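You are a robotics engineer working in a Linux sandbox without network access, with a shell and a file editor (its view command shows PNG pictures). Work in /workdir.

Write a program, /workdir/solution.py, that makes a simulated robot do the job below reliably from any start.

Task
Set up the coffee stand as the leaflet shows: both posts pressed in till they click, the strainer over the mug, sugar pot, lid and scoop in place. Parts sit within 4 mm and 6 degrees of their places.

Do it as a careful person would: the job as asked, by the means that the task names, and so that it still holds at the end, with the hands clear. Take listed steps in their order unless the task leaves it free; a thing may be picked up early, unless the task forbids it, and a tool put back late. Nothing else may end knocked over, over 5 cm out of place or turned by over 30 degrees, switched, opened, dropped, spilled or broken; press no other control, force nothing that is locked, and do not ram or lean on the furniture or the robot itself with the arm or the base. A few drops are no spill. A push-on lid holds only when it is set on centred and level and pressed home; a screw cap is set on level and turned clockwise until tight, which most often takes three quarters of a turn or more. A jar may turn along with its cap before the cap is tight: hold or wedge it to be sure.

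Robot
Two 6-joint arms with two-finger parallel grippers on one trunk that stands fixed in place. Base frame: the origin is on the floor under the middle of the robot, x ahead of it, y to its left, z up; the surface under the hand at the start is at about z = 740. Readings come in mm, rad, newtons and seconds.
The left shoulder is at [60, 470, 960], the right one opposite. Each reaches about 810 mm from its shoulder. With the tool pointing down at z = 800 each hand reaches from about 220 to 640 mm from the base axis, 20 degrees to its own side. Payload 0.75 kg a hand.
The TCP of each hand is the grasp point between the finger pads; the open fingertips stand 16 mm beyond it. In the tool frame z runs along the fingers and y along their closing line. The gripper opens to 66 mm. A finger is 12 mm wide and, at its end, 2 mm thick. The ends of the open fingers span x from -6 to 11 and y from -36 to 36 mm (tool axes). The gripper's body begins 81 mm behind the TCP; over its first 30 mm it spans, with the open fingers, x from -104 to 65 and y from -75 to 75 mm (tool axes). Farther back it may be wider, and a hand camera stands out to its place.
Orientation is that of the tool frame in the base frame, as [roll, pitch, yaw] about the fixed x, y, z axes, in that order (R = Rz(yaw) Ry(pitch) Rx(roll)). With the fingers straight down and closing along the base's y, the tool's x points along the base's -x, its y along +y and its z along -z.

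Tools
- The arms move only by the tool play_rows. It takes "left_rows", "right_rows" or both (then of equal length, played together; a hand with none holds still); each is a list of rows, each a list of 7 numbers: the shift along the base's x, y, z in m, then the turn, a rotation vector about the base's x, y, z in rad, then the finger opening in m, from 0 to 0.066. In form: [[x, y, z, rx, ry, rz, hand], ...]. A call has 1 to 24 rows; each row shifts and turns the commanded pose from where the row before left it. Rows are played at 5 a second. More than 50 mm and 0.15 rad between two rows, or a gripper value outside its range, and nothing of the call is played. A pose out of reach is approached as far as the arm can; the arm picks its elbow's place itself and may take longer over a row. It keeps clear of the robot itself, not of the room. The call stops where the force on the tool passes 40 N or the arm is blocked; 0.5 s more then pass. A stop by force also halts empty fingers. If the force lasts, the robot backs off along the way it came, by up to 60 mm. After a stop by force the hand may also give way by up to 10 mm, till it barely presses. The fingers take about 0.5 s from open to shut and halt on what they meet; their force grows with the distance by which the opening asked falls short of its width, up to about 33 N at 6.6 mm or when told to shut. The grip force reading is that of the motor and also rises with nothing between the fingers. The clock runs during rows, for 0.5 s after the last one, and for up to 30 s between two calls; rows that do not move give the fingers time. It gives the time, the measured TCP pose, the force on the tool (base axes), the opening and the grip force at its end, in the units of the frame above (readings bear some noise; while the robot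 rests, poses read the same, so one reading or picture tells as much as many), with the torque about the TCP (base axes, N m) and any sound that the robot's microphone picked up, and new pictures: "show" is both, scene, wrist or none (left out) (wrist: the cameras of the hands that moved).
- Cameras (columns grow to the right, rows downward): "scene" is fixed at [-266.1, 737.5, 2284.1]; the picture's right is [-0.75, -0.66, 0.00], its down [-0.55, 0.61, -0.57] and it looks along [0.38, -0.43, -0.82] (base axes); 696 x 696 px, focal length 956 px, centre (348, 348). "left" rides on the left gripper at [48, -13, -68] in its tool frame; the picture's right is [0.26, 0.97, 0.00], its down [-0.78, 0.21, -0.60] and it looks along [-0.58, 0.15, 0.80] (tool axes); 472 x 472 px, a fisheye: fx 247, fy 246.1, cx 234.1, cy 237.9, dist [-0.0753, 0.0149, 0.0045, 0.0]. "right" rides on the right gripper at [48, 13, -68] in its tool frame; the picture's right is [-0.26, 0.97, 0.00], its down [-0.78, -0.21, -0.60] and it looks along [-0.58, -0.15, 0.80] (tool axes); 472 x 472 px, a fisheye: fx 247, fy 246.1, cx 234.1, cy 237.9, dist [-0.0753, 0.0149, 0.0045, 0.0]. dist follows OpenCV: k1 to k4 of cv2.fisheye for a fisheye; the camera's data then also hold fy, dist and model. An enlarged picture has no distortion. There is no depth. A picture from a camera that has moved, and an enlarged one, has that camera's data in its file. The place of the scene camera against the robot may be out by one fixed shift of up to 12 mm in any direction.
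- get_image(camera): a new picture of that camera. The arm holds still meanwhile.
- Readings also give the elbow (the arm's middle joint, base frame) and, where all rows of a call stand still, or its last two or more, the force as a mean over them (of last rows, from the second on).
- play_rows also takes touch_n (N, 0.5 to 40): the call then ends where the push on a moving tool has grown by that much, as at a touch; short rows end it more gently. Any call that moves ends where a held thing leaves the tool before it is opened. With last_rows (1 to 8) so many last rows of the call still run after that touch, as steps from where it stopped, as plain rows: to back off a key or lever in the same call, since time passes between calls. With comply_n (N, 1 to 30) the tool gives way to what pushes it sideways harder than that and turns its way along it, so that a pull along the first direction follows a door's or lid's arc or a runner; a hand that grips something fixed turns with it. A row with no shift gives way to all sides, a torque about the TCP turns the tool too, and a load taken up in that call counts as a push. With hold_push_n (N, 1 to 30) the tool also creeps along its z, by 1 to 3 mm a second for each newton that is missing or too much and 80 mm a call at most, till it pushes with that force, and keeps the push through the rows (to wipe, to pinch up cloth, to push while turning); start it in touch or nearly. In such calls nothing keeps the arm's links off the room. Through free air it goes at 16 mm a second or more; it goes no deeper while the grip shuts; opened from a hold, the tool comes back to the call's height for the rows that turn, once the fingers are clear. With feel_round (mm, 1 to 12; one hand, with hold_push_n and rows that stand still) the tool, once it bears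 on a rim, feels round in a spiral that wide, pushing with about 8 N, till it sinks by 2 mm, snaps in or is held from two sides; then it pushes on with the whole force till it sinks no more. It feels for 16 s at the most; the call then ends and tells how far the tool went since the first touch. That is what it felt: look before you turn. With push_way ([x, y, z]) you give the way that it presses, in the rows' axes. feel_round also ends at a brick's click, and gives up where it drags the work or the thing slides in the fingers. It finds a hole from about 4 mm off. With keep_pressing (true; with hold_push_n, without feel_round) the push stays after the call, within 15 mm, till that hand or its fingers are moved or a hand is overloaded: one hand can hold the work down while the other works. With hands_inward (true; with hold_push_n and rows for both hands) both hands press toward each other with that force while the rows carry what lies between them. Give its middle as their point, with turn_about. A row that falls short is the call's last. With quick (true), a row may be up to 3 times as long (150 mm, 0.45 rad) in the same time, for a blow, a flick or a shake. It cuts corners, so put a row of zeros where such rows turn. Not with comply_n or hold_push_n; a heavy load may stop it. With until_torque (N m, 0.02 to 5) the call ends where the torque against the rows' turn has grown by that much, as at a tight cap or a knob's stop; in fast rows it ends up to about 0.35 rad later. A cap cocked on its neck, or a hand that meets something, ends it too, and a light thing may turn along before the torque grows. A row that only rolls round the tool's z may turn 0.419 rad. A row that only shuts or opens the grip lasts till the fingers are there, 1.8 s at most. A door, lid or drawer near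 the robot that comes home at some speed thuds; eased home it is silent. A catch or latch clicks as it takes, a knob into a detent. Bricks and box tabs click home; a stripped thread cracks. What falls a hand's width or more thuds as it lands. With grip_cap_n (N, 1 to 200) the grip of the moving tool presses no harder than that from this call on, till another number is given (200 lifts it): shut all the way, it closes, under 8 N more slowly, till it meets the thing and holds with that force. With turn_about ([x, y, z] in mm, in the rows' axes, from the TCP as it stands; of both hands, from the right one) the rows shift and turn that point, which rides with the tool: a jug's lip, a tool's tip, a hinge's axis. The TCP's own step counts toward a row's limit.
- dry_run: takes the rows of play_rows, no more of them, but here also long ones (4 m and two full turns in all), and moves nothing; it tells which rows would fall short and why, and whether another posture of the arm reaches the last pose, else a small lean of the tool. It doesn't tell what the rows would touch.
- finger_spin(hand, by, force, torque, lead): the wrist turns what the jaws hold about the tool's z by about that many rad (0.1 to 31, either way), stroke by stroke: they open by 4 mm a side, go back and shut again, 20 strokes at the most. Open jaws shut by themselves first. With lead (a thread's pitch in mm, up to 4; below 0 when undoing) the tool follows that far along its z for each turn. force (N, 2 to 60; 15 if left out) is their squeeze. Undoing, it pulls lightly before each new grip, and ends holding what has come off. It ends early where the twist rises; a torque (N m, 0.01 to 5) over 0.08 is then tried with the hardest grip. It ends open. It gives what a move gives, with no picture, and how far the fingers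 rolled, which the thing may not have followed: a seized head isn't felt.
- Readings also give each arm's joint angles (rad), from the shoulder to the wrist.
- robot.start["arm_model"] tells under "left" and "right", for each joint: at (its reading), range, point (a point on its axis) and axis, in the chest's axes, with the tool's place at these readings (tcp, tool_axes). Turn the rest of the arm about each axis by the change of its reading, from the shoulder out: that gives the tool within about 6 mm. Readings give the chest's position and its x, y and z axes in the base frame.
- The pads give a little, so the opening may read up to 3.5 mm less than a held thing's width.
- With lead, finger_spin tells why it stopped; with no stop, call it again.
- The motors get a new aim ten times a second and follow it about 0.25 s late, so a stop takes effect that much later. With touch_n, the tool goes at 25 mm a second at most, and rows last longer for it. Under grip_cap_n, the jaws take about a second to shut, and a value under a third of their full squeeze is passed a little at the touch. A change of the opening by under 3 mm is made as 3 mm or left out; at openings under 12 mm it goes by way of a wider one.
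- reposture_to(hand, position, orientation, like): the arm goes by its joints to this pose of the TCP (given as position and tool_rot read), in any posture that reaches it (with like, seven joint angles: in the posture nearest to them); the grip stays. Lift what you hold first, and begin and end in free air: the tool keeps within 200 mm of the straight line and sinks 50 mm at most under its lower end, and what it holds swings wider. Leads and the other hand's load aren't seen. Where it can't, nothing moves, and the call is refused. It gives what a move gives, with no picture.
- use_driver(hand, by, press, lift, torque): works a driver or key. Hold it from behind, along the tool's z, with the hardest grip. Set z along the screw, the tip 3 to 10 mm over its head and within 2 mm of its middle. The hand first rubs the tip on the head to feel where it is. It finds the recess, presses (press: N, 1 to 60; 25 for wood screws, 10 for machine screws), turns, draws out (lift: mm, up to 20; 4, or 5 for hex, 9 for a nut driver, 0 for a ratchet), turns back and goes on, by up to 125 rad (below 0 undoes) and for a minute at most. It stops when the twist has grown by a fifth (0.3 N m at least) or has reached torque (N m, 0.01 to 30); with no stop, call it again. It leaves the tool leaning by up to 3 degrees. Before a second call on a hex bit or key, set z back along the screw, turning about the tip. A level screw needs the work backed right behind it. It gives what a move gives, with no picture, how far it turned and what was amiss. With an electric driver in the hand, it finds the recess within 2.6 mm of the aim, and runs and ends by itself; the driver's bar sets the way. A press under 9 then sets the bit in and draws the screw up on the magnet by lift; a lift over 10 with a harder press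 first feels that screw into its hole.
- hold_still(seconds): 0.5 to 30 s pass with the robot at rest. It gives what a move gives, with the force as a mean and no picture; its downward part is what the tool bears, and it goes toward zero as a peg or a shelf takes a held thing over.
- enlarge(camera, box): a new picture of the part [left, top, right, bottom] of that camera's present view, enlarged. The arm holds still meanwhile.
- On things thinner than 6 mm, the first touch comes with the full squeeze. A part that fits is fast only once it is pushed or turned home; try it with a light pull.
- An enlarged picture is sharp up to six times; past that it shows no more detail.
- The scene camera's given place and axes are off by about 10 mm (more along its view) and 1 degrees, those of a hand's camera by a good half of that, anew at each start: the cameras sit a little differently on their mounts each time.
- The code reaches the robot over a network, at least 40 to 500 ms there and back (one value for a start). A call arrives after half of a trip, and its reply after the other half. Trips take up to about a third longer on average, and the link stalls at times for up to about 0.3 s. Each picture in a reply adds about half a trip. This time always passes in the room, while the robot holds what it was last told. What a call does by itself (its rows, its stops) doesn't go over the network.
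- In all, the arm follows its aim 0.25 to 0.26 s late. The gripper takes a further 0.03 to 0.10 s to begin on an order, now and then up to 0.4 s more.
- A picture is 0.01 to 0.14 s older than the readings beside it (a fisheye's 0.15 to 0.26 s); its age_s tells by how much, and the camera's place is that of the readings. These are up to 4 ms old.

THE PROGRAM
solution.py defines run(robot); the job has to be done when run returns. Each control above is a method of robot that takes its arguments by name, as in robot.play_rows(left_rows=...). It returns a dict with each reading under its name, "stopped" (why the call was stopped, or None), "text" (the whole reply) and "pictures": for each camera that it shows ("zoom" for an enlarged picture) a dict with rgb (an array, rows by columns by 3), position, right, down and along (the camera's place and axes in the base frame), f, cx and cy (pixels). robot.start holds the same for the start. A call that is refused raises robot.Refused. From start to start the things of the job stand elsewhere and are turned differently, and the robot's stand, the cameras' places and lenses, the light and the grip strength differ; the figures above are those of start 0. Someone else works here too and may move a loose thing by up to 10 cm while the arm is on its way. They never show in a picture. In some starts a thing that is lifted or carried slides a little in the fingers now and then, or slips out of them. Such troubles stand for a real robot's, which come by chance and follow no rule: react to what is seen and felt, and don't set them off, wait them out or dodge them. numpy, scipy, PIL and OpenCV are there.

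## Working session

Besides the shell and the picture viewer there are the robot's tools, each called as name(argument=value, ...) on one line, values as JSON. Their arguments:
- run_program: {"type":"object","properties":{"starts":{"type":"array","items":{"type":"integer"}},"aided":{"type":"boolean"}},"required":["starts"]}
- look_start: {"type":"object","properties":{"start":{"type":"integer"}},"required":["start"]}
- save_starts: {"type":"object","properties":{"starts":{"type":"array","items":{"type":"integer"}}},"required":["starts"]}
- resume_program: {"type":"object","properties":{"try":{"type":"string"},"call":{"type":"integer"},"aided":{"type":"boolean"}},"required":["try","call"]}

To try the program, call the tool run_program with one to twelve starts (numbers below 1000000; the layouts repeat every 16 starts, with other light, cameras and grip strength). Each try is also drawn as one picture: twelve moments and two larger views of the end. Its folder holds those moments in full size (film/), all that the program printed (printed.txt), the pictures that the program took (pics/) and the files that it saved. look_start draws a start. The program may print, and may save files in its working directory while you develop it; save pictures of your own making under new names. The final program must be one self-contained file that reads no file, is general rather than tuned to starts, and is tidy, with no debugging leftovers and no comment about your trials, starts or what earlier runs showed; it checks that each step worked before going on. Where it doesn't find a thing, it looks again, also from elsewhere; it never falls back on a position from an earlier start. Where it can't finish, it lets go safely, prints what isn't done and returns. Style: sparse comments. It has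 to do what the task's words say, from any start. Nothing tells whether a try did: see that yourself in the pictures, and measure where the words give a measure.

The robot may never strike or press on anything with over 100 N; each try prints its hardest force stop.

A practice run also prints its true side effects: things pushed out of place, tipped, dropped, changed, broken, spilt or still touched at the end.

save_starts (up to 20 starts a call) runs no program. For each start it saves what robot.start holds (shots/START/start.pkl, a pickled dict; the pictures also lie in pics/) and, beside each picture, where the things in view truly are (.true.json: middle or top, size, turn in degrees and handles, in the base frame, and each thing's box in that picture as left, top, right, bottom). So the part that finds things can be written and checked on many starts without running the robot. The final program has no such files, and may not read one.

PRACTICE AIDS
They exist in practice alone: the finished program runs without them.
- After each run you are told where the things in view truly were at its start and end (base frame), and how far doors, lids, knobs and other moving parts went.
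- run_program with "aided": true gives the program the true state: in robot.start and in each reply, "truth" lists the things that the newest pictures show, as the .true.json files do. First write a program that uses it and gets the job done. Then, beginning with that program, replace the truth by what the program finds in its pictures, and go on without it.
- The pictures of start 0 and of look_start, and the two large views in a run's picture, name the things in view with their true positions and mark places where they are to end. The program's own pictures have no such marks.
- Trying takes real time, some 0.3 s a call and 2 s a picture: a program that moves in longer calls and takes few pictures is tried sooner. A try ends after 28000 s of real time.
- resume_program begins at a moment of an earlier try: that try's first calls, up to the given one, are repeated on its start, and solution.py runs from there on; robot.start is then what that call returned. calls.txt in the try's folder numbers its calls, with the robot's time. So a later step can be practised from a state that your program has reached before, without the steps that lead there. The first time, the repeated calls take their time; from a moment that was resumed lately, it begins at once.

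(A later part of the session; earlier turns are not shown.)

```bash
cd /workdir; cat > dev/ev.sh <<'E'
for r in $*; do echo == $r; grep -E "DROP|=====|SETBACK|REMEDY.*True|INQ.*close|drawn|REFUSED|Trace|Error|left the tool" runs/$r/log.txt | sed 's/array(//g; s/  */ /g; s/\. / /g; s/\.,/,/g; s/\.\]/]/g; s/\[ /[/g; s/\.0,/,/g; s/\.0\]/]/g; s/ is not where it was/ gone/' | cut -c1-${W:-175}; done
E
sh dev/ev.sh 016_start10 016_start11 016_start13 016_start14 | grep -v "DROP found"
```

```text
== 016_start10
 88.1 #40 DROP mug 17 of 24 [506.8 148.2 832.4]
 88.1 #40 SETBACK the mug gone
 97.3 #45 INQ1 mug close p45 2.41[2.41][472 145 791]t0 2.39[2.39][470 149 791]t0 true [([457, 133, 792], 0)] [11s]
 120.0 #50 INQ3 mug close p50 2.07[1.72, 2.42][472 145 792]t0 2.06[1.71, 2.41][472 144 792]t0 true [([457, 133, 792], 0)] [23s]
 203.2 #83 ===== mug
 225.9 #96 DROP pot 9 of 17 [584.2 138.3 876.1]
 225.9 #96 SETBACK the pot gone
 233.2 #101 INQ5 pot close p101 1.28[1.28][450 40 761]t91 1.26[1.29][450 40 760]t91 true [([446, 41, 764], 89)] [5s]
 249.3 #106 INQ7 pot close p106 1.32[1.39, 1.26][450 40 761]t90 1.32[1.38, 1.26][450 40 761]t90 true [([446, 41, 764], 89)] [9s]
 333.4 #145 STOP play_rows stopped in row 5 (left hand): the held thing left the tool; the commanded pose is now the measured one
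 333.4 #145 SETBACK the pot gone
 347.6 #152 INQ9 pot close p152 1.35[1.28][379 -137 763]t0 1.35[1.28][379 -137 763]t0 true [([375, -134, 763], 0)] [4s]
 362.4 #157 INQ11 pot close p157 1.43[1.45, 1.27][380 -137 760]t0 1.42[1.43, 1.28][380 -137 760]t0 true [([375, -134, 763], 0)] [8s]
 419.4 #187 ===== pot
 511.2 #241 ===== lid
 536.7 #254 DROP scoop 5 of 17 [461.6 324.5 808.9]
 536.7 #254 SETBACK the scoop gone
 544.7 #259 INQ13 scoop close p259 1.17[1.1][428 395 746]t90 1.17[1.1][427 395 747]t91 true [([425, 396, 746], 90)] [6s]
 555.8 #262 INQ15 scoop close p262 1.17[1.1, 1.09][428 395 747]t91 1.17[1.1, 1.09][428 395 747]t91 true [([425, 396, 746], 90)] [9s]
 700.3 #341 ===== scoop
 722.8 #354 DROP post_a 4 of 13 [610.4 314 972.5]
 722.8 #354 SETBACK the post_a gone
 730.2 #359 INQ17 post_a close p359 1.22[1.22][517 422 761]t102 1.22[1.22][517 422 761]t102 true [([607, 496, 827], 0), ([515, 422, 762], 101)] [4s]
 739.9 #362 INQ19 post_a close p362 1.14[1.08, 1.2][516 422 762]t102 1.13[1.07, 1.2][516 422 762]t102 true [([607, 496, 827], 0), ([515, 422, 762], 101)] [9s]
 818.5 #404 ===== post_a
 858.5 #427 DROP post_b 1 of 3 [490 139.4 848.9]
 858.5 #427 SETBACK the post_b gone
 865.8 #432 INQ21 post_b close p432 0.14[0.07][489 141 830]t0 0.13[0.06][489 141 830]t0 true [([485, 141, 830], 0), ([583, 204, 829], 0)] [5s]
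 880.5 #437 INQ23 post_b close p437 0.38[0.56, 0.06][488 141 831]t0 0.38[0.56, 0.06][488 141 830]t0 true [([485, 141, 830], 0), ([583, 204, 829], 0)] [10s]
 901.8 #442 INQ25 post_b close p442 0.47[0.57, 0.56, 0.06][487 141 831]t0 0.46[0.56, 0.55, 0.06][488 141 830]t0 true [([485, 141, 830], 0), ([583, 204, 829], 0)] [12s]
 939.1 #458 ===== post_b
 959.1 #471 DROP yoke 2 of 23 [327.1 314.3 885.5]
 959.1 #471 SETBACK the yoke gone
 966.4 #476 INQ27 yoke close p476 1.51[1.51][300 326 754]t173 1.51[1.51][300 326 754]t7 true [([297, 326, 754], 6)] [4s]
 975.6 #479 INQ29 yoke close p479 1.45[1.37, 1.54][300 326 753]t173 1.44[1.35, 1.54][300 326 753]t173 true [([297, 326, 754], 6)] [7s]
 975.6 #479 REMEDY open_route yoke True [0.1s]
 975.6 #479 ===== yoke no hand can bring the yoke there
 999.9 #485 ===== yoke no hand can bring the yoke there
1020.7 #493 ===== yoke no hand can bring the yoke there
== 016_start11
 94.8 #44 DROP mug 4 of 5 [504.3 196.1 803.5]
 94.8 #44 SETBACK the mug gone
 103.4 #49 INQ1 mug close p49 2.49[2.42][506 195 786]t0 2.49[2.42][506 195 786]t0 true [([510, 205, 786], 0)] [10s]
 127.4 #54 INQ3 mug close p54 0.00[1.01, -1.01][518 176 792]t1 -0.02[0.96, -1][534 176 794]t1 true [([510, 205, 786], 0)] [17s]
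 156.0 #59 INQ5 mug close p59 1.81[2.85, -0.01, 2.39][505 196 785]t1 1.81[2.85, -0.01, 2.38][505 195 785]t1 true [([510, 205, 786], 0)] [33s]
 227.6 #86 ===== mug
 290.1 #118 SETBACK the pot lies elsewhere
 328.1 #140 DROP pot 2 of 4 [393.4 210.2 783.1]
 328.1 #140 SETBACK the pot gone
 338.8 #146 INQ7 pot close p146 1.20[1.13][394 209 777]t0 1.20[1.13][394 209 777]t0 true [([395, 221, 781], 0)] [5s]
 348.1 #149 INQ9 pot close p149 1.05[0.89, 1.07][393 211 780]t0 1.05[0.89, 1.07][393 211 780]t0 true [([395, 221, 781], 0)] [7s]
 348.1 #149 ===== pot
 405.1 #177 SETBACK the lid lies elsewhere
 437.3 #196 DROP lid 3 of 6 [392.8 208.6 825 ]
 437.3 #196 SETBACK the lid gone
 444.1 #201 INQ11 lid close p201 1.27[1.2][392 210 810]t0 1.27[1.2][392 210 810]t0 true [([395, 221, 811], 0)] [5s]
 453.8 #204 INQ13 lid close p204 1.16[1, 1.19][392 211 812]t0 1.16[1.01, 1.18][392 211 811]t0 true [([395, 221, 811], 0)] [10s]
 453.8 #204 ===== lid
 501.2 #225 DROP scoop 1 of 2 [382.9 158.7 822.1]
 501.2 #225 SETBACK the scoop gone
 509.0 #230 INQ15 scoop close p230 0.90[0.83][386 162 798]t6 0.90[0.83][386 162 799]t6 true [([389, 171, 800], 6)] [6s]
 521.4 #233 INQ17 scoop close p233 0.79[0.61, 0.82][385 162 798]t6 0.78[0.61, 0.82][385 162 799]t6 true [([389, 171, 800], 6)] [11s]
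 578.5 #261 ===== scoop
 607.5 #277 DROP post_b 7 of 17 [576.6 264 1021 ]
 607.5 #277 SETBACK the post_b gone
 611.5 #281 INQ19 post_b close p281 1.03[1.03][955 360 752]t92 1.01[1.01][955 360 752]t92 true [([957, 380, 750], 91), ([594, 364, 828], 13)] [4s]
 620.9 #284 INQ21 post_b close p284 1.04[1.05, 1.03][956 361 751]t91 1.04[1.05, 1.02][957 360 751]t91 true [([957, 380, 750], 91), ([594, 364, 828], 13)] [9s]
 620.9 #284 REMEDY open_route post_b True [3.8s]
 620.9 #284 ===== post_b no hand can bring the post_b there
 658.2 #287 SETBACK the post_a gone
 664.6 #290 INQ23 post_a close p290 0.68[0.75][593 351 826]t13 0.68[0.75][594 350 826]t13 true [([957, 380, 750], 91), ([594, 364, 828], 13)] [4s]
 674.9 #293 INQ25 post_a close p293 0.13[0.14, -0.01][595 360 827]t5 0.12[0.08, 0.03][597 357 827]t7 true [([957, 380, 750], 91), ([594, 364, 828], 13)] [9s]
 690.0 #296 INQ27 post_a close p296 0.53[0.64, 0.43, 0.7][592 351 830]t13 0.53[0.63, 0.43, 0.68][592 351 830]t13 true [([957, 380, 750], 91), ([594, 364, 828], 13)] [12s]
 735.1 #315 DROP post_a 4 of 6 [447.8 185.5 853.8]
 735.1 #315 SETBACK the post_a gone
 742.0 #320 INQ29 post_a close p320 0.62[0.62][432 264 783]t105 0.61[0.61][432 264 782]t104 true [([957, 380, 750], 91), ([435, 285, 765], 105)] [3s]
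 750.4 #323 INQ31 post_a close p323 0.75[0.69, 0.81][432 274 765]t105 0.74[0.69, 0.79][433 274 765]t105 true [([957, 380, 750], 91), ([435, 285, 765], 105)] [8s]
 822.1 #362 ===== post_a
 837.0 #368 ===== post_b no hand can bring the post_b there
 871.1 #376 ===== post_b no hand can bring the post_b there
== 016_start13
 100.6 #41 STOP play_rows stopped in row 6 (left hand): the held thing left the tool; the commanded pose is now the measured one
 100.6 #41 SETBACK the mug gone
 107.9 #46 INQ1 mug close p46 1.37[1.37][519 -122 762]t90 1.37[1.37][519 -122 762]t90 true [([520, -103, 771], 90)] [14s]
 134.7 #51 INQ3 mug close p51 1.12[0.99, 1.38][520 -119 759]t91 1.12[1.05, 1.3][522 -109 759]t91 true [([520, -103, 771], 90)] [17s]
 134.7 #51 REMEDY open_route mug True [1.0s]
 134.7 #51 ===== mug no hand can bring the mug there
 198.5 #66 DROP pot 12 of 13 [346 -53.2 818.8]
 198.5 #66 SETBACK the pot gone
 205.8 #71 INQ5 pot close p71 0.91[0.94][403 22 760]t91 0.87[0.96][404 22 758]t91 true [([397, 20, 764], 89)] [5s]
 215.4 #74 INQ7 pot close p74 1.03[1.24, 0.95][403 20 759]t91 1.01[1.24, 0.95][403 20 758]t91 true [([397, 20, 764], 89)] [12s]
 288.1 #106 ===== pot
 340.0 #129 DROP lid 34 of 43 [421 -47.2 881.2]
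 340.0 #129 SETBACK the lid gone
 355.6 #136 INQ9 lid close p136 1.67[1.6][444 -68 751]t0 1.67[1.6][443 -67 753]t0 true [([442, -66, 753], 0)] [5s]
 371.5 #141 INQ11 lid close p141 1.68[1.63, 1.58][443 -67 752]t0 1.67[1.61, 1.59][443 -67 752]t0 true [([442, -66, 753], 0)] [9s]
 431.4 #170 ===== lid
 534.8 #217 DROP scoop 5 of 6 [624.3 95.9 823.9]
 534.8 #217 SETBACK the scoop gone
 546.2 #223 INQ13 scoop close p223 0.94[0.94][659 93 761]t116 0.94[0.94][659 93 761]t116 true [([655, 95, 765], 116)] [6s]
 564.4 #228 INQ15 scoop close p228 0.75[0.51, 0.98][657 93 764]t116 0.73[0.5, 0.96][658 93 763]t116 true [([655, 95, 765], 116)] [11s]
 564.4 #228 REMEDY open_route scoop True [1.4s]
 564.4 #228 ===== scoop no hand can bring the scoop there
 632.7 #247 DROP post_b 5 of 18 [606.2 379.8 1018.3]
 632.7 #247 SETBACK the post_b gone
 640.4 #252 INQ17 post_b close p252 1.07[1.07][943 388 750]t90 1.07[1.07][943 388 751]t90 true [([941, 392, 750], 91), ([574, 406, 828], 13)] [4s]
 650.8 #255 INQ19 post_b close p255 1.04[1.01, 1.06][943 387 751]t91 1.04[1.01, 1.06][943 387 751]t91 true [([941, 392, 750], 91), ([574, 406, 828], 13)] [12s]
 650.8 #255 REMEDY open_route post_b True [1.5s]
 650.8 #255 ===== post_b no hand can bring the post_b there
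 685.6 #258 SETBACK the post_a gone
 690.6 #261 INQ21 post_a close p261 0.83[0.76][577 407 825]t9 0.83[0.76][577 405 824]t10 true [([941, 392, 750], 91), ([574, 406, 828], 13)] [6s]
 702.4 #264 INQ23 post_a close p264 0.65[0.64, 0.79][578 404 827]t12 0.65[0.65, 0.76][577 405 829]t12 true [([941, 392, 750], 91), ([574, 406, 828], 13)] [10s]
 749.1 #282 DROP post_a 5 of 6 [600.6 273.7 851.3]
 749.1 #282 SETBACK the post_a gone
 756.7 #287 INQ25 post_a close p287 0.51[0.44][600 274 829]t0 0.51[0.44][600 274 829]t0 true [([941, 392, 750], 91), ([596, 277, 830], 0)] [4s]
 765.9 #290 INQ27 post_a close p290 0.41[0.24, 0.45][599 275 830]t0 0.41[0.24, 0.45][599 275 830]t0 true [([941, 392, 750], 91), ([596, 277, 830], 0)] [7s]
 778.9 #293 INQ29 post_a close p293 0.48[0.55, 0.24, 0.45][599 274 831]t0 0.48[0.55, 0.24, 0.45][599 274 831]t0 true [([941, 392, 750], 91), ([596, 277, 830], 0)] [10s]
 819.5 #311 ===== post_a
 833.3 #317 ===== mug no hand can bring the mug there
 833.3 #317 ===== scoop no hand can bring the scoop there
 833.3 #317 ===== post_b no hand can bring the post_b there
 882.9 #325 ===== mug no hand can bring the mug there
 882.9 #325 ===== scoop no hand can bring the scoop there
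 882.9 #325 ===== post_b no hand can bring the post_b there
== 016_start14
 88.7 #39 DROP mug 7 of 9 [415.3 150.6 836.6]
 88.7 #39 SETBACK the mug gone
 96.8 #44 INQ1 mug close p44 2.57[2.57][473 136 791]t0 2.27[2.27][480 137 791]t0 true [([472, 132, 792], 0)] [11s]
 119.3 #49 INQ3 mug close p49 2.10[1.65, 2.56][473 136 791]t0 2.10[1.65, 2.56][473 136 791]t0 true [([472, 132, 792], 0)] [15s]
 199.5 #83 ===== mug
 225.9 #99 DROP pot 3 of 5 [525 118.1 797.5]
 225.9 #99 SETBACK the pot gone
 232.7 #104 INQ5 pot close p104 1.05[0.98][526 118 777]t0 1.04[0.97][526 118 778]t0 true [([524, 115, 781], 0)] [6s]
 250.2 #109 INQ7 pot close p109 1.09[1.06, 0.97][526 118 778]t0 1.08[1.06, 0.96][526 118 779]t0 true [([524, 115, 781], 0)] [10s]
 250.2 #109 ===== pot
 337.1 #151 DROP lid 3 of 5 [527.4 119.1 827.4]
 337.1 #151 SETBACK the lid gone
 343.7 #156 INQ9 lid close p156 1.33[1.26][526 118 809]t0 1.32[1.25][526 118 809]t0 true [([524, 115, 811], 0)] [4s]
 359.0 #161 INQ11 lid close p161 1.10[0.99, 1.07][525 119 810]t0 1.10[1, 1.07][526 119 810]t0 true [([524, 115, 811], 0)] [8s]
 359.0 #161 ===== lid
 395.8 #174 STOP play_rows stopped in row 3 (left hand): the held thing left the tool; the commanded pose is now the measured one
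 395.8 #174 SETBACK the scoop gone
 403.0 #179 INQ13 scoop close p179 1.22[1.15][741 350 747]t90 1.22[1.15][741 350 746]t90 true [([742, 345, 746], 90)] [5s]
 414.2 #182 INQ15 scoop close p182 1.16[1.03, 1.15][741 350 746]t90 1.16[1.03, 1.15][741 350 746]t90 true [([742, 345, 746], 90)] [10s]
 500.6 #216 REMEDY make_room scoop True [16.2s]
 500.6 #216 REMEDY open_route scoop True [16.2s]
 545.1 #233 DROP post_a 11 of 15 [358.4 174.9 903.8]
 545.1 #233 SETBACK the post_a gone
 551.8 #238 INQ17 post_a close p238 1.07[1.07][283 303 752]t90 1.07[1.07][283 303 751]t90 true [([283, 301, 750], 91), ([471, 145, 830], 0)] [4s]
 561.5 #241 INQ19 post_a close p241 1.09[1.07, 1.11][283 303 750]t91 1.09[1.09, 1.09][283 303 750]t91 true [([283, 301, 750], 91), ([471, 145, 830], 0)] [8s]
 623.6 #270 REMEDY make_room scoop True [33.3s]
 623.6 #270 REMEDY open_route scoop True [33.3s]
 702.8 #310 DROP scoop 1 of 3 [541.2 169.2 823.2]
 702.8 #310 SETBACK the scoop gone
 711.7 #315 INQ21 scoop close p315 0.73[0.66][544 170 799]t4 0.72[0.65][544 170 799]t4 true [([543, 166, 800], 4)] [6s]
 730.0 #320 INQ23 scoop close p320 0.72[0.65, 0.65][544 170 799]t5 0.72[0.65, 0.65][544 170 799]t5 true [([543, 166, 800], 4)] [12s]
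 730.0 #320 ===== scoop
 779.3 #341 ===== post_b
 807.6 #358 ===== post_a
 839.0 #373 DROP yoke 37 of 38 [413.4 161.3 958.2]
 839.0 #373 SETBACK the yoke gone
 849.9 #379 INQ25 yoke close p379 1.12[1.12][463 278 756]t170 1.12[1.12][463 278 756]t10 true [([463, 276, 758], 10)] [6s]
 861.1 #382 INQ27 yoke close p382 1.29[1.46, 1.12][462 277 756]t10 1.29[1.46, 1.12][462 277 756]t10 true [([463, 276, 758], 10)] [12s]
 963.2 #431 ===== yoke
1002.3 #450 DROP strainer 1 of 2 [409.6 138.9 950.5]
1002.3 #450 SETBACK the strainer gone
1015.8 #457 INQ29 strainer close p457 0.79[0.72][410 138 882]t0 0.78[0.71][410 138 882]t0 true [([409, 135, 883], 0)] [8s]
1036.3 #462 INQ31 strainer close p462 0.44[0.04, 0.69][408 138 884]t1 0.44[0.04, 0.69][408 138 884]t1 true [([409, 135, 883], 0)] [6s]
1052.8 #467 INQ33 strainer close p467 0.72[1.24, 0.01, 0.7][409 138 883]t1 0.72[1.23, 0.01, 0.7][409 138 883]t1 true [([409, 135, 883], 0)] [12s]
1052.8 #467 ===== strainer
```

View /workdir/runs/016_start13/film.png

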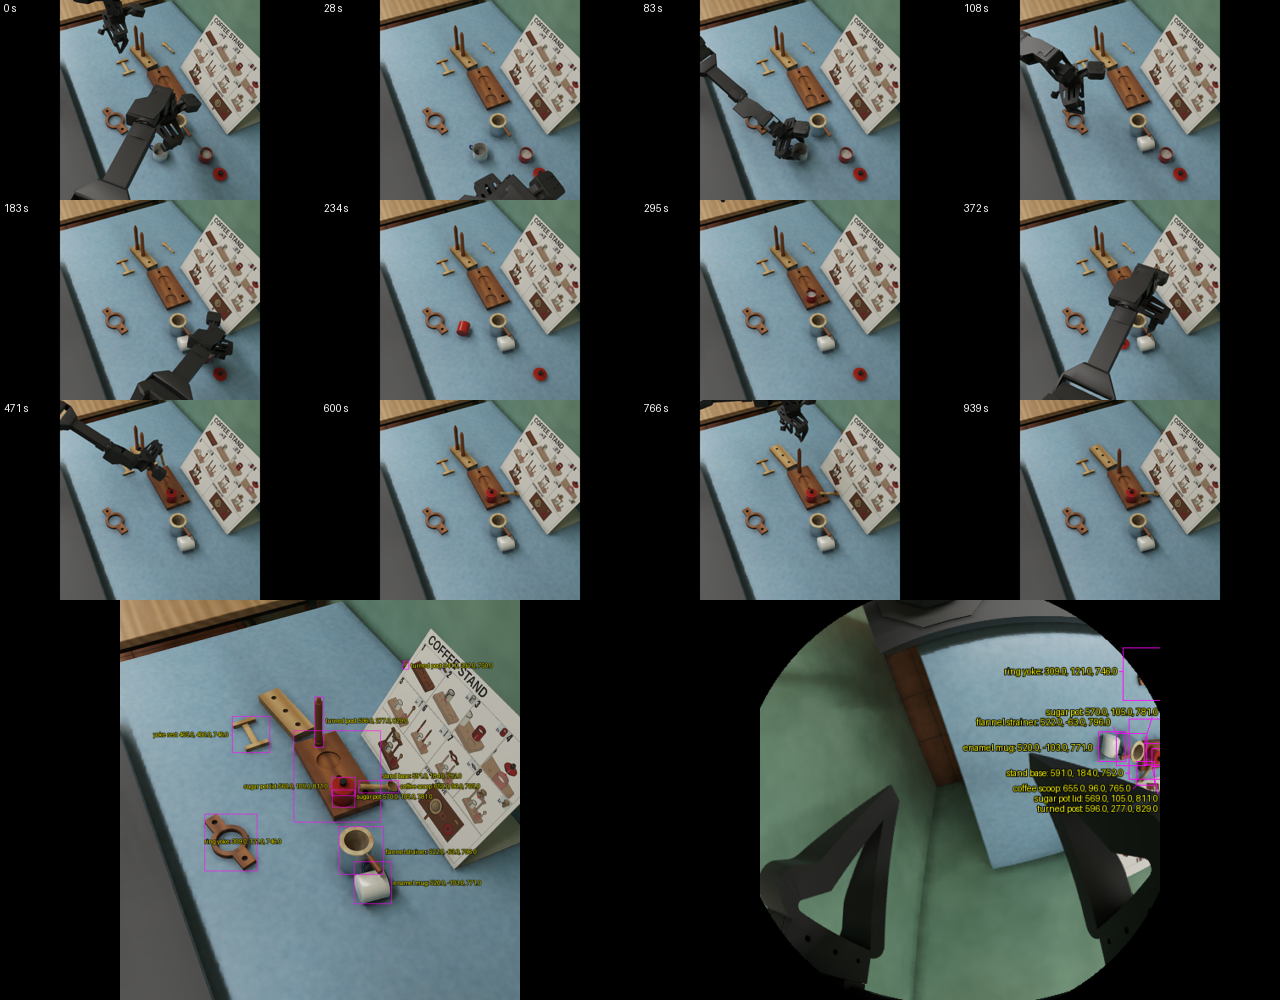

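```bash
cd /workdir && wc -l src/*.py && cat src/a_geom.py src/b_shape.py src/c_parts.py
```

```text
   100 src/a_geom.py
   179 src/b_shape.py
   111 src/c_parts.py
   222 src/d_view.py
   265 src/e_arm.py
   547 src/f_world.py
   428 src/g_plan.py
   571 src/h_job.py
  2423 total
"""Sets up the coffee stand: plans each move on a model of the table, guides it by the hand cameras."""
import contextlib
import functools
import itertools
import math

import cv2
import numpy as np
from scipy import fft
from scipy.linalg import block_diag
from scipy.spatial import ConvexHull, cKDTree
from scipy.spatial.transform import Rotation

PI = math.pi
DEG = PI / 180
X, Y, Z = np.eye(3)
DOWN = np.diag([-1.0, 1.0, -1.0])


# ---------------------------------------------------------------- poses

def rotv(v):
    return cv2.Rodrigues(np.asarray(v, float))[0]


def logr(R):
    return Rotation.from_matrix(R).as_rotvec()


def rot_z(a):
    c, s = math.cos(a), math.sin(a)
    return np.array([[c, -s, 0], [s, c, 0], [0, 0, 1.0]])


def rot_y(a):
    c, s = math.cos(a), math.sin(a)
    return np.array([[c, 0, s], [0, 1.0, 0], [-s, 0, c]])


def pose(R=None, p=(0, 0, 0)):
    T = np.eye(4)
    if R is not None:
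        T[:3, :3] = R
    T[:3, 3] = p
    return T


def flat_pose(x, y, z, yaw=0.0):
    return pose(rot_z(yaw), (x, y, z))


def inv(T):
    return pose(T[:3, :3].T, -T[:3, :3].T @ T[:3, 3])


def apply(T, P):
    return np.asarray(P, float) @ T[:3, :3].T + T[:3, 3]


def shifted(T, d):
    return pose(T[:3, :3], T[:3, 3] + d)


def nudged(T, x):
    """T moved by x[:3] and turned by x[3:] about its own origin, both in world axes."""
    return pose(rotv(x[3:]) @ T[:3, :3], T[:3, 3] + x[:3])


def between(A, B):
    return np.r_[B[:3, 3] - A[:3, 3], logr(B[:3, :3] @ A[:3, :3].T)]


def norm(v):
    return float(np.linalg.norm(v))


def unit(v):
    v = np.asarray(v, float)
    return v / (np.linalg.norm(v, axis=-1, keepdims=True) + 1e-12)


def wrap(a):
    return (a + PI) % (2 * PI) - PI


def yaw_of(T):
    return math.atan2(T[1, 0] - T[0, 1], T[0, 0] + T[1, 1])


def tilt_of(T):
    return math.acos(min(1.0, max(-1.0, T[2, 2])))


def turn_between(a, b):
    c = np.cross(a, b)
    if norm(c) < 1e-9 and np.dot(a, b) < 0:
        return rotv(PI * unit(np.cross(a, [0.6, 0.8, 0.01])))
    return rotv(unit(c) * math.atan2(norm(c), np.dot(a, b)))


# ---------------------------------------------------------------- shapes

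TABLE, WOOD, PINE, RED, WHITE, BLACK, NAVY, HOLE, STEEL, SHADE = range(10)


class Lathe:
    """A body of revolution about z; the profile runs with the material on its left."""

    def __init__(self, profile, paint, at=None, solid=True, plain=()):
        self.prof = np.array(profile, float)
        self.at = np.eye(4) if at is None else at
        self.solid, self.plain = solid, plain
        self.paint = np.broadcast_to(paint, len(profile) - 1)
        self.a, self.d = self.prof[:-1], np.diff(self.prof, axis=0)
        self.len2 = (self.d ** 2).sum(1)
        n = unit(self.d[:, ::-1] * [1, -1])
        n[np.abs(n[:, 0]) < 1e-4, 0] = 1e-4
        self.n, self.c = n, (n * self.a).sum(1)
        lo, hi = self.prof[:, 1].min(), self.prof[:, 1].max()
        self.mid = np.array([0, 0, (lo + hi) / 2])
        self.radius = math.hypot(self.prof[:, 0].max(), (hi - lo) / 2)

    def hit(self, o, D):
        nr, nz = self.n.T
        e = self.c - nz * o[2]
        A = np.outer(D[:, 0] ** 2 + D[:, 1] ** 2, nr ** 2) - np.outer(D[:, 2] ** 2, nz ** 2) + 1e-15
        B = np.outer(D[:, :2] @ o[:2], nr ** 2) + np.outer(D[:, 2], e * nz)
        disc = B * B - A * (nr ** 2 * (o[:2] @ o[:2]) - e * e)
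        root = np.sqrt(np.maximum(disc, 0))
        t = np.stack([(-B - root) / A, (-B + root) / A])
        z = o[2] + t * D[:, 2:]
        r = np.hypot(o[0] + t * D[:, :1], o[1] + t * D[:, 1:2])
        u = ((r - self.a[:, 0]) * self.d[:, 0] + (z - self.a[:, 1]) * self.d[:, 1]) / self.len2
        ok = (disc >= 0) & (t > 1) & (u >= 0) & (u <= 1) & (np.abs(nr * r + nz * z - self.c) < 0.05)
        t = np.where(ok, t, np.inf).min(0)
        k = t.argmin(1)
        t = t[np.arange(len(D)), k]
        out = unit(o[:2] + np.minimum(t, 1e4)[:, None] * D[:, :2])
        return t, self.paint[k], np.c_[out * nr[k, None], nz[k]]

    def edges(self, eye, step):
        P, W = [], []
        for i, (r, z) in enumerate(self.prof):
            inner = 0 < i < len(self.n)
            if r < 0.5 or i in self.plain or (inner and self.n[i - 1] @ self.n[i] > 0.97
                                              and self.paint[i - 1] == self.paint[i]):
                continue
            a = np.linspace(0, 2 * PI, max(12, int(2 * PI * r / step)), endpoint=False)
            P.append(np.c_[r * np.cos(a), r * np.sin(a), z + 0 * a])
            W.append(np.c_[-np.sin(a), np.cos(a), 0 * a])
        far, way = math.hypot(eye[0], eye[1]) + 1e-9, math.atan2(eye[1], eye[0])
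        for a, d, n, c in zip(self.a, self.d, self.n, self.c):
            cos = (c - n[1] * eye[2]) / (n[0] * far)
            if n[0] > 0.05 and abs(cos) < 1:
                count = max(1, int(norm(d) / step + 0.5))
                line = a + np.outer((np.arange(count) + 0.5) / count, d)
                for phi in (way - math.acos(cos), way + math.acos(cos)):
                    spread = np.array([[math.cos(phi), math.sin(phi), 0], [0, 0, 1]])
                    P.append(line @ spread)
                    W.append(np.tile(unit(d) @ spread, (count, 1)))
        return P, W

    def surface(self, step):
        rings = [a + d * u for a, d in zip(self.a, self.d) for u in np.arange(0, 1, 1 / math.ceil(norm(d) / step))]
        turns = [np.linspace(0, 2 * PI, int(2 * PI * r / step) + 3, endpoint=False) for r, _ in rings]
        return np.vstack([np.c_[r * np.cos(a), r * np.sin(a), z + 0 * a] for (r, z), a in zip(rings, turns)])

    def distance(self, P):
        q = np.c_[np.hypot(P[:, 0], P[:, 1]), P[:, 2]][:, None] - self.a
        u = np.clip((q * self.d).sum(2) / self.len2, 0, 1)
        gap = np.sqrt(((q - u[..., None] * self.d) ** 2).sum(2).min(1))
        v = q[..., 1] / np.where(self.d[:, 1] == 0, 1e-12, self.d[:, 1])
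        inside = ((v >= 0) & (v < 1) & (v * self.d[:, 0] > q[..., 0])).sum(1) % 2
        return np.where(inside, -gap, gap)


class Block:
    """A convex body, with round holes (x, y, r, floor z) sunk along its z."""

    def __init__(self, corners, paint, at=None, holes=(), solid=True):
        self.corners = np.array(corners, float)
        self.at = np.eye(4) if at is None else at
        self.paint, self.holes, self.solid = paint, holes, solid
        hull = ConvexHull(self.corners)
        eq = hull.equations
        self.planes = eq[np.unique(eq.round(5), axis=0, return_index=True)[1]]
        self.lines = sorted({tuple(sorted(np.delete(s, k))) for i, s in enumerate(hull.simplices) for k in range(3)
                             if eq[i, :3] @ eq[hull.neighbors[i, k], :3] < 0.9999})
        self.mid = (self.corners.min(0) + self.corners.max(0)) / 2
        self.radius = np.linalg.norm(self.corners - self.mid, axis=1).max()

    def hit(self, o, D):
        slope = D @ self.planes[:, :3].T + 1e-12
        t = -(self.planes[:, :3] @ o + self.planes[:, 3]) / slope
        enter = np.where(slope < 0, t, -np.inf)
        k, near = enter.argmax(1), enter.max(1)
        ok = (near < np.where(slope > 0, t, np.inf).min(1)) & (near > 1)
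        for x, y, r, _ in self.holes:
            ok &= np.hypot(o[0] + near * D[:, 0] - x, o[1] + near * D[:, 1] - y) > r
        return np.where(ok, near, np.inf), np.full(len(D), self.paint), self.planes[k, :3]

    def edges(self, eye, step):
        P, W = [], []
        for i, j in self.lines:
            a, d = self.corners[i], self.corners[j] - self.corners[i]
            count = max(1, int(norm(d) / step + 0.5))
            P.append(a + np.outer((np.arange(count) + 0.5) / count, d))
            W.append(np.tile(unit(d), (count, 1)))
        return P, W

    def surface(self, step):
        grid = np.arange(-self.radius, self.radius, step * 1.2)
        grid = np.stack(np.meshgrid(grid, grid, 0), -1).reshape(-1, 3)
        P = [self.corners] + self.edges(None, step)[0]
        for n, c in zip(self.planes[:, :3], self.planes[:, 3]):
            face = self.mid - n * (n @ self.mid + c) + grid @ turn_between(Z, n).T
            P.append(face[self.distance(face) < 1e-3])
        return np.vstack(P)

    def distance(self, P):
        d = (P @ self.planes[:, :3].T + self.planes[:, 3]).max(1)
        for x, y, r, floor in self.holes:
            d = np.maximum(d, np.minimum(r - np.hypot(P[:, 0] - x, P[:, 1] - y), P[:, 2] - floor))
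        return d


def box(x0, x1, y0, y1, z0, z1, paint, holes=()):
    parts = [Block(list(itertools.product((x0, x1), (y0, y1), (z0, z1))), paint, holes=holes)]
    for x, y, r, floor in holes:
        wall = [(r, z1), (r, max(floor, z0))] + [(0, floor)] * (floor > z0)
        deep = z1 - max(floor, z0) > r
        parts.append(Lathe(wall, HOLE if deep else paint, pose(p=(x, y, 0)), solid=False,
                           plain=(1,) * (deep and floor > z0)))
    return parts


def rod(a, b, r, paint, plain=(1, 2)):
    d = np.subtract(b, a)
    return Lathe([(0, 0), (r, 0), (r, norm(d)), (0, norm(d))], paint, pose(turn_between(Z, unit(d)), a), plain=plain)


def cast(bodies, eye, D):
    """First hits of rays on (parts, pose) bodies: distance, paint, normal and the body's number."""
    t = np.full(len(D), np.inf)
    paint, normal, owner = np.zeros(len(D), int), np.zeros((len(D), 3)), np.full(len(D), -1)
    for number, (parts, T) in enumerate(bodies):
        for part in parts:
            F = T @ part.at
            mid = apply(F, part.mid) - eye
            near = np.flatnonzero(mid @ mid - np.maximum(D @ mid, 0) ** 2 < part.radius ** 2 + 1)
            if len(near):
                s, p, n = part.hit((eye - F[:3, 3]) @ F[:3, :3], D[near] @ F[:3, :3])
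                first = s < t[near]
                k = near[first]
                t[k], paint[k], normal[k], owner[k] = s[first], p[first], n[first] @ F[:3, :3].T, number
    return t, paint, normal, owner


def edge_points(parts, eye, step):
    P, W = [], []
    for part in parts:
        p, w = part.edges(apply(inv(part.at), eye), step)
        if p:
            P.append(apply(part.at, np.vstack(p)))
            W.append(np.vstack(w) @ part.at[:3, :3].T)
    return np.vstack(P), np.vstack(W)


def distance(parts, T, P, within=1e9):
    d = np.full(len(P), float(within))
    for part in parts:
        if part.solid:
            L = apply(inv(T @ part.at), P)
            near = ((L - part.mid) ** 2).sum(1) < (part.radius + within) ** 2
            if near.any():
                d[near] = np.minimum(d[near], part.distance(L[near]))
    return d




# ---------------------------------------------------------------- the parts

TABLE_Z = 740.0
BASE_TOP, RECESS, PEG, SCOOP_HOLE = 24.0, 6.0, 14.0, 16.0
MUG_SPOT, POT_SPOT, SCOOP_SPOT, POST_SPOTS = (-35, 0), (80, -18), (85, 36), ((-93, 0), (23, 0))
POT_TOP, LID_PLUG, SHOULDER, YOKE_TOP, BEAKER_TOP, BLOCK_TOP = 46.0, 5.9, 144.0, 12.0, 80.0, 22.0
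BLOCK_SPOTS, SOCK = (-60, 0, 60), 60.0


def tipped(tilt, way=90):
    return rot_z(way * DEG) @ rot_y(tilt * DEG)[:, 2]


class Kind:
    """A shape with its main paint and its symmetry about z (0: round).

    Given by the axis that points up are its rests on the table, the further ones in which a fall may leave it,
    and the brinks from which it topples into a better one."""

    def __init__(self, shape, paint, fold, rests=(Z,), falls=(), brinks=(), step=5.0, handle=False):
        self.shape, self.paint, self.fold, self.handle = shape, paint, fold, shape[1:] if handle else []
        self.cloud = np.vstack([apply(part.at, part.surface(step)) for part in shape])
        self.mid = (self.cloud.min(0) + self.cloud.max(0)) / 2
        self.radius = np.linalg.norm(self.cloud - self.mid, axis=1).max()
        self.hull = self.cloud[ConvexHull(self.cloud).vertices]
        self.rests, self.falls, self.brinks = ([self.laid(unit(up)) for up in ups] for ups in (rests, falls, brinks))
        self.leanings = [self.laid(tipped(tilt, way)) for tilt in range(15, 180, 30)
                         for way in range(0, 360 // fold if fold else 1, 90 if abs(tilt - 90) > 60 else 60)]

    def laid(self, up):
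        return pose(turn_between(up, Z), (0, 0, TABLE_Z - (self.hull @ up).min()))

    def yaws(self, rest, step):
        """The turns on the table, step degrees apart, that differ from each other."""
        alike = self.fold == 0 and abs(rest[2, 2]) > 0.99
        return np.arange(0, step if alike else 360 // max(1, self.fold), step) * DEG


def mug_shape():
    wall = [(0, 0), (26, 0), (27.4, 1.3), (27.4, 53.8), (28.1, 55), (27.3, 56), (25.7, 56), (24.9, 55), (25.9, 53.8),
            (25.9, 3), (0, 3)]
    handle = [(0, -27.4, 17.5), (0, -44, 22.6), (0, -44, 43.2), (0, -39.3, 47.9), (0, -27.4, 47.9)]
    return ([Lathe(wall, [WHITE] * 3 + [NAVY, NAVY, WHITE, NAVY, NAVY, SHADE, SHADE])]
            + [rod(a, b, 2.7, NAVY) for a, b in zip(handle, handle[1:])])


def yoke_shape():
    ring = Lathe([(27.7, 0), (39, 0), (39, YOKE_TOP), (27.7, YOKE_TOP), (27.7, 0)], WOOD, plain=(4,))
    return ([ring] + box(33, 76, -16, 16, 0, YOKE_TOP, WOOD, [(58, 0, 5.9, -9)])
            + box(-76, -33, -16, 16, 0, YOKE_TOP, WOOD, [(-58, 0, 5.9, -9)]))


BASE = Kind(box(-118, 118, -56, 56, 0, BASE_TOP, WOOD,
                [(*MUG_SPOT, 28.7, BASE_TOP - RECESS), (*POT_SPOT, 25.3, BASE_TOP - RECESS),
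                 (*SCOOP_SPOT, 6.5, BASE_TOP - SCOOP_HOLE)] + [(*s, 6.35, BASE_TOP - PEG) for s in POST_SPOTS]), WOOD, 1)
MUG = Kind(mug_shape(), SHADE, 1, falls=[(0.82, 0.57, 0.01), (-0.82, 0.57, 0.01), -Z], handle=True)
POT = Kind([Lathe([(0, 0), (24.05, 0), (24.5, POT_TOP), (22.4, POT_TOP), (22.25, 29), (0, 29)], [RED] * 4 + [WHITE])],
           RED, 0, falls=[Y, -Z])
LID = Kind([Lathe([(0, 0), (17.8, 0), (17.8, LID_PLUG), (25, LID_PLUG), (25, 7.85), (8, 14), (8, 23.9), (6, 26), (0, 26)],
                  [RED] * 5 + [BLACK] * 3)], RED, 0, falls=[tipped(136)], brinks=[tipped(35), tipped(55)], step=4.0)
SCOOP = Kind([Lathe([(0, 0), (4.1, 0), (6, 2), (6, 76), (0, 76)], PINE),
              Lathe([(0, -6), (7.3, -5.7), (13.45, -1), (15, 6), (12.9, 6), (11, 0), (0, -4)], PINE,
                    pose(rotv(X * PI / 2), (0, 0, 89)), plain=(1,))],
             PINE, 1, [Y, -Y], step=4.0)
POST = Kind([Lathe([(0, 0), (6, 0), (6, PEG), (11, PEG), (11, 21.8), (7.9, 25.9), (10.2, 32.7), (8.3, 39.7),
                    (8.8, SHOULDER), (4.9, SHOULDER), (4.9, 155), (3.3, 158), (0, 158)], WOOD)],
            WOOD, 0, [], [(0, 1, -0.018)], step=4.0)
YOKE = Kind(yoke_shape(), WOOD, 2, step=4.0)
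STRAINER = Kind([Lathe([(0, -60), (5, -59), (19, -25), (24, 0), (34, 0), (34, 1.6), (33.5, 2.6), (23.7, 2.6), (18, -25),
                        (0, -58)], PINE, plain=(1, 2, 8)), rod((0, -45, 5.3), (0, -81.6, 5.3), 5.95, WOOD, ())],
                PINE, 1, [], [(0.83, 0.34, 0.44), (-0.83, 0.34, 0.44), (0, -0.11, -0.99)],
                [tipped(tilt, way) for tilt in (55, 72) for way in range(0, 360, 30)], step=4.0, handle=True)
BEAKER = Kind([Lathe([(0, 0), (32, 0), (32, BEAKER_TOP), (30, BEAKER_TOP), (30, 2), (0, 2)], STEEL)], STEEL, 0, step=7.0)
BLOCK = Kind(box(-90, 90, -30, 30, 0, BLOCK_TOP, PINE, [(x, 0, 6.8, 8) for x in BLOCK_SPOTS]), PINE, 2, step=7.0)
REST = Kind(box(-51, -39.4, -30, 30, 0, 12, PINE) + box(39.4, 51, -30, 30, 0, 12, PINE)
            + box(-39.4, 39.4, -8, 8, 0, 5.2, PINE), PINE, 2, step=4.0)
LEAFLET = Kind([Block([(x, y, z) for x, z in ((-130, 0), (0, 266), (130, 0)) for y in (-210, 210)], WHITE)], WHITE, 2,
               step=18.0)
PLATFORM = Kind(box(120, 200, -640, 640, 760, 840, BLACK), BLACK, 2, step=18.0)

TIP, FINGER = 16.0, 90.0
HAND_BOXES = np.array([[[-26, -77, -98], [26, 77, -72]], [[-116, -24, -138], [22, 24, -93]],
                       [[20, -25, -96], [67, 25, -68]], [[-38, -38, -222], [38, 38, -130]]], float)


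def finger_corners(opening, side, near, far):
    return [(x, side * (opening / 2 + y), TIP - d) for d in (near, far)
            for x in (7.9 + 0.214 * d, -2.2 - 0.342 * d) for y in (0.09 * d - 0.14, 0.82 + 0.406 * d)]


@functools.lru_cache(64)
def fingers(opening, near=0, far=FINGER):
    return [Block(finger_corners(opening, side, near, far), BLACK) for side in (1, -1)]


def finger_gap(P, opening):
    """About how far points, given in the tool frame, lie outside the fingers."""
    x, y, d = P[:, 0], np.abs(P[:, 1]) - opening / 2, TIP - P[:, 2]
    across = np.maximum(np.maximum(x - 7.9 - 0.214 * d - 0.3 * np.maximum(d - 35, 0), -2.2 - 0.342 * d - x) * 0.95, np.abs(x) - 31)
    through = np.maximum(np.maximum(np.minimum(0.09 * d, 4) - y, (y - 0.82 - 0.406 * d) * 0.93), y - 29)
    return outside(np.stack([across, through, np.maximum(-d, d - FINGER)], -1))


def body_gap(P):
    return outside(np.maximum(HAND_BOXES[:, 0] - P[:, None], P[:, None] - HAND_BOXES[:, 1])).min(1)


def outside(excess):
    return np.linalg.norm(np.maximum(excess, 0), axis=-1) + np.minimum(excess.max(-1), 0)
```

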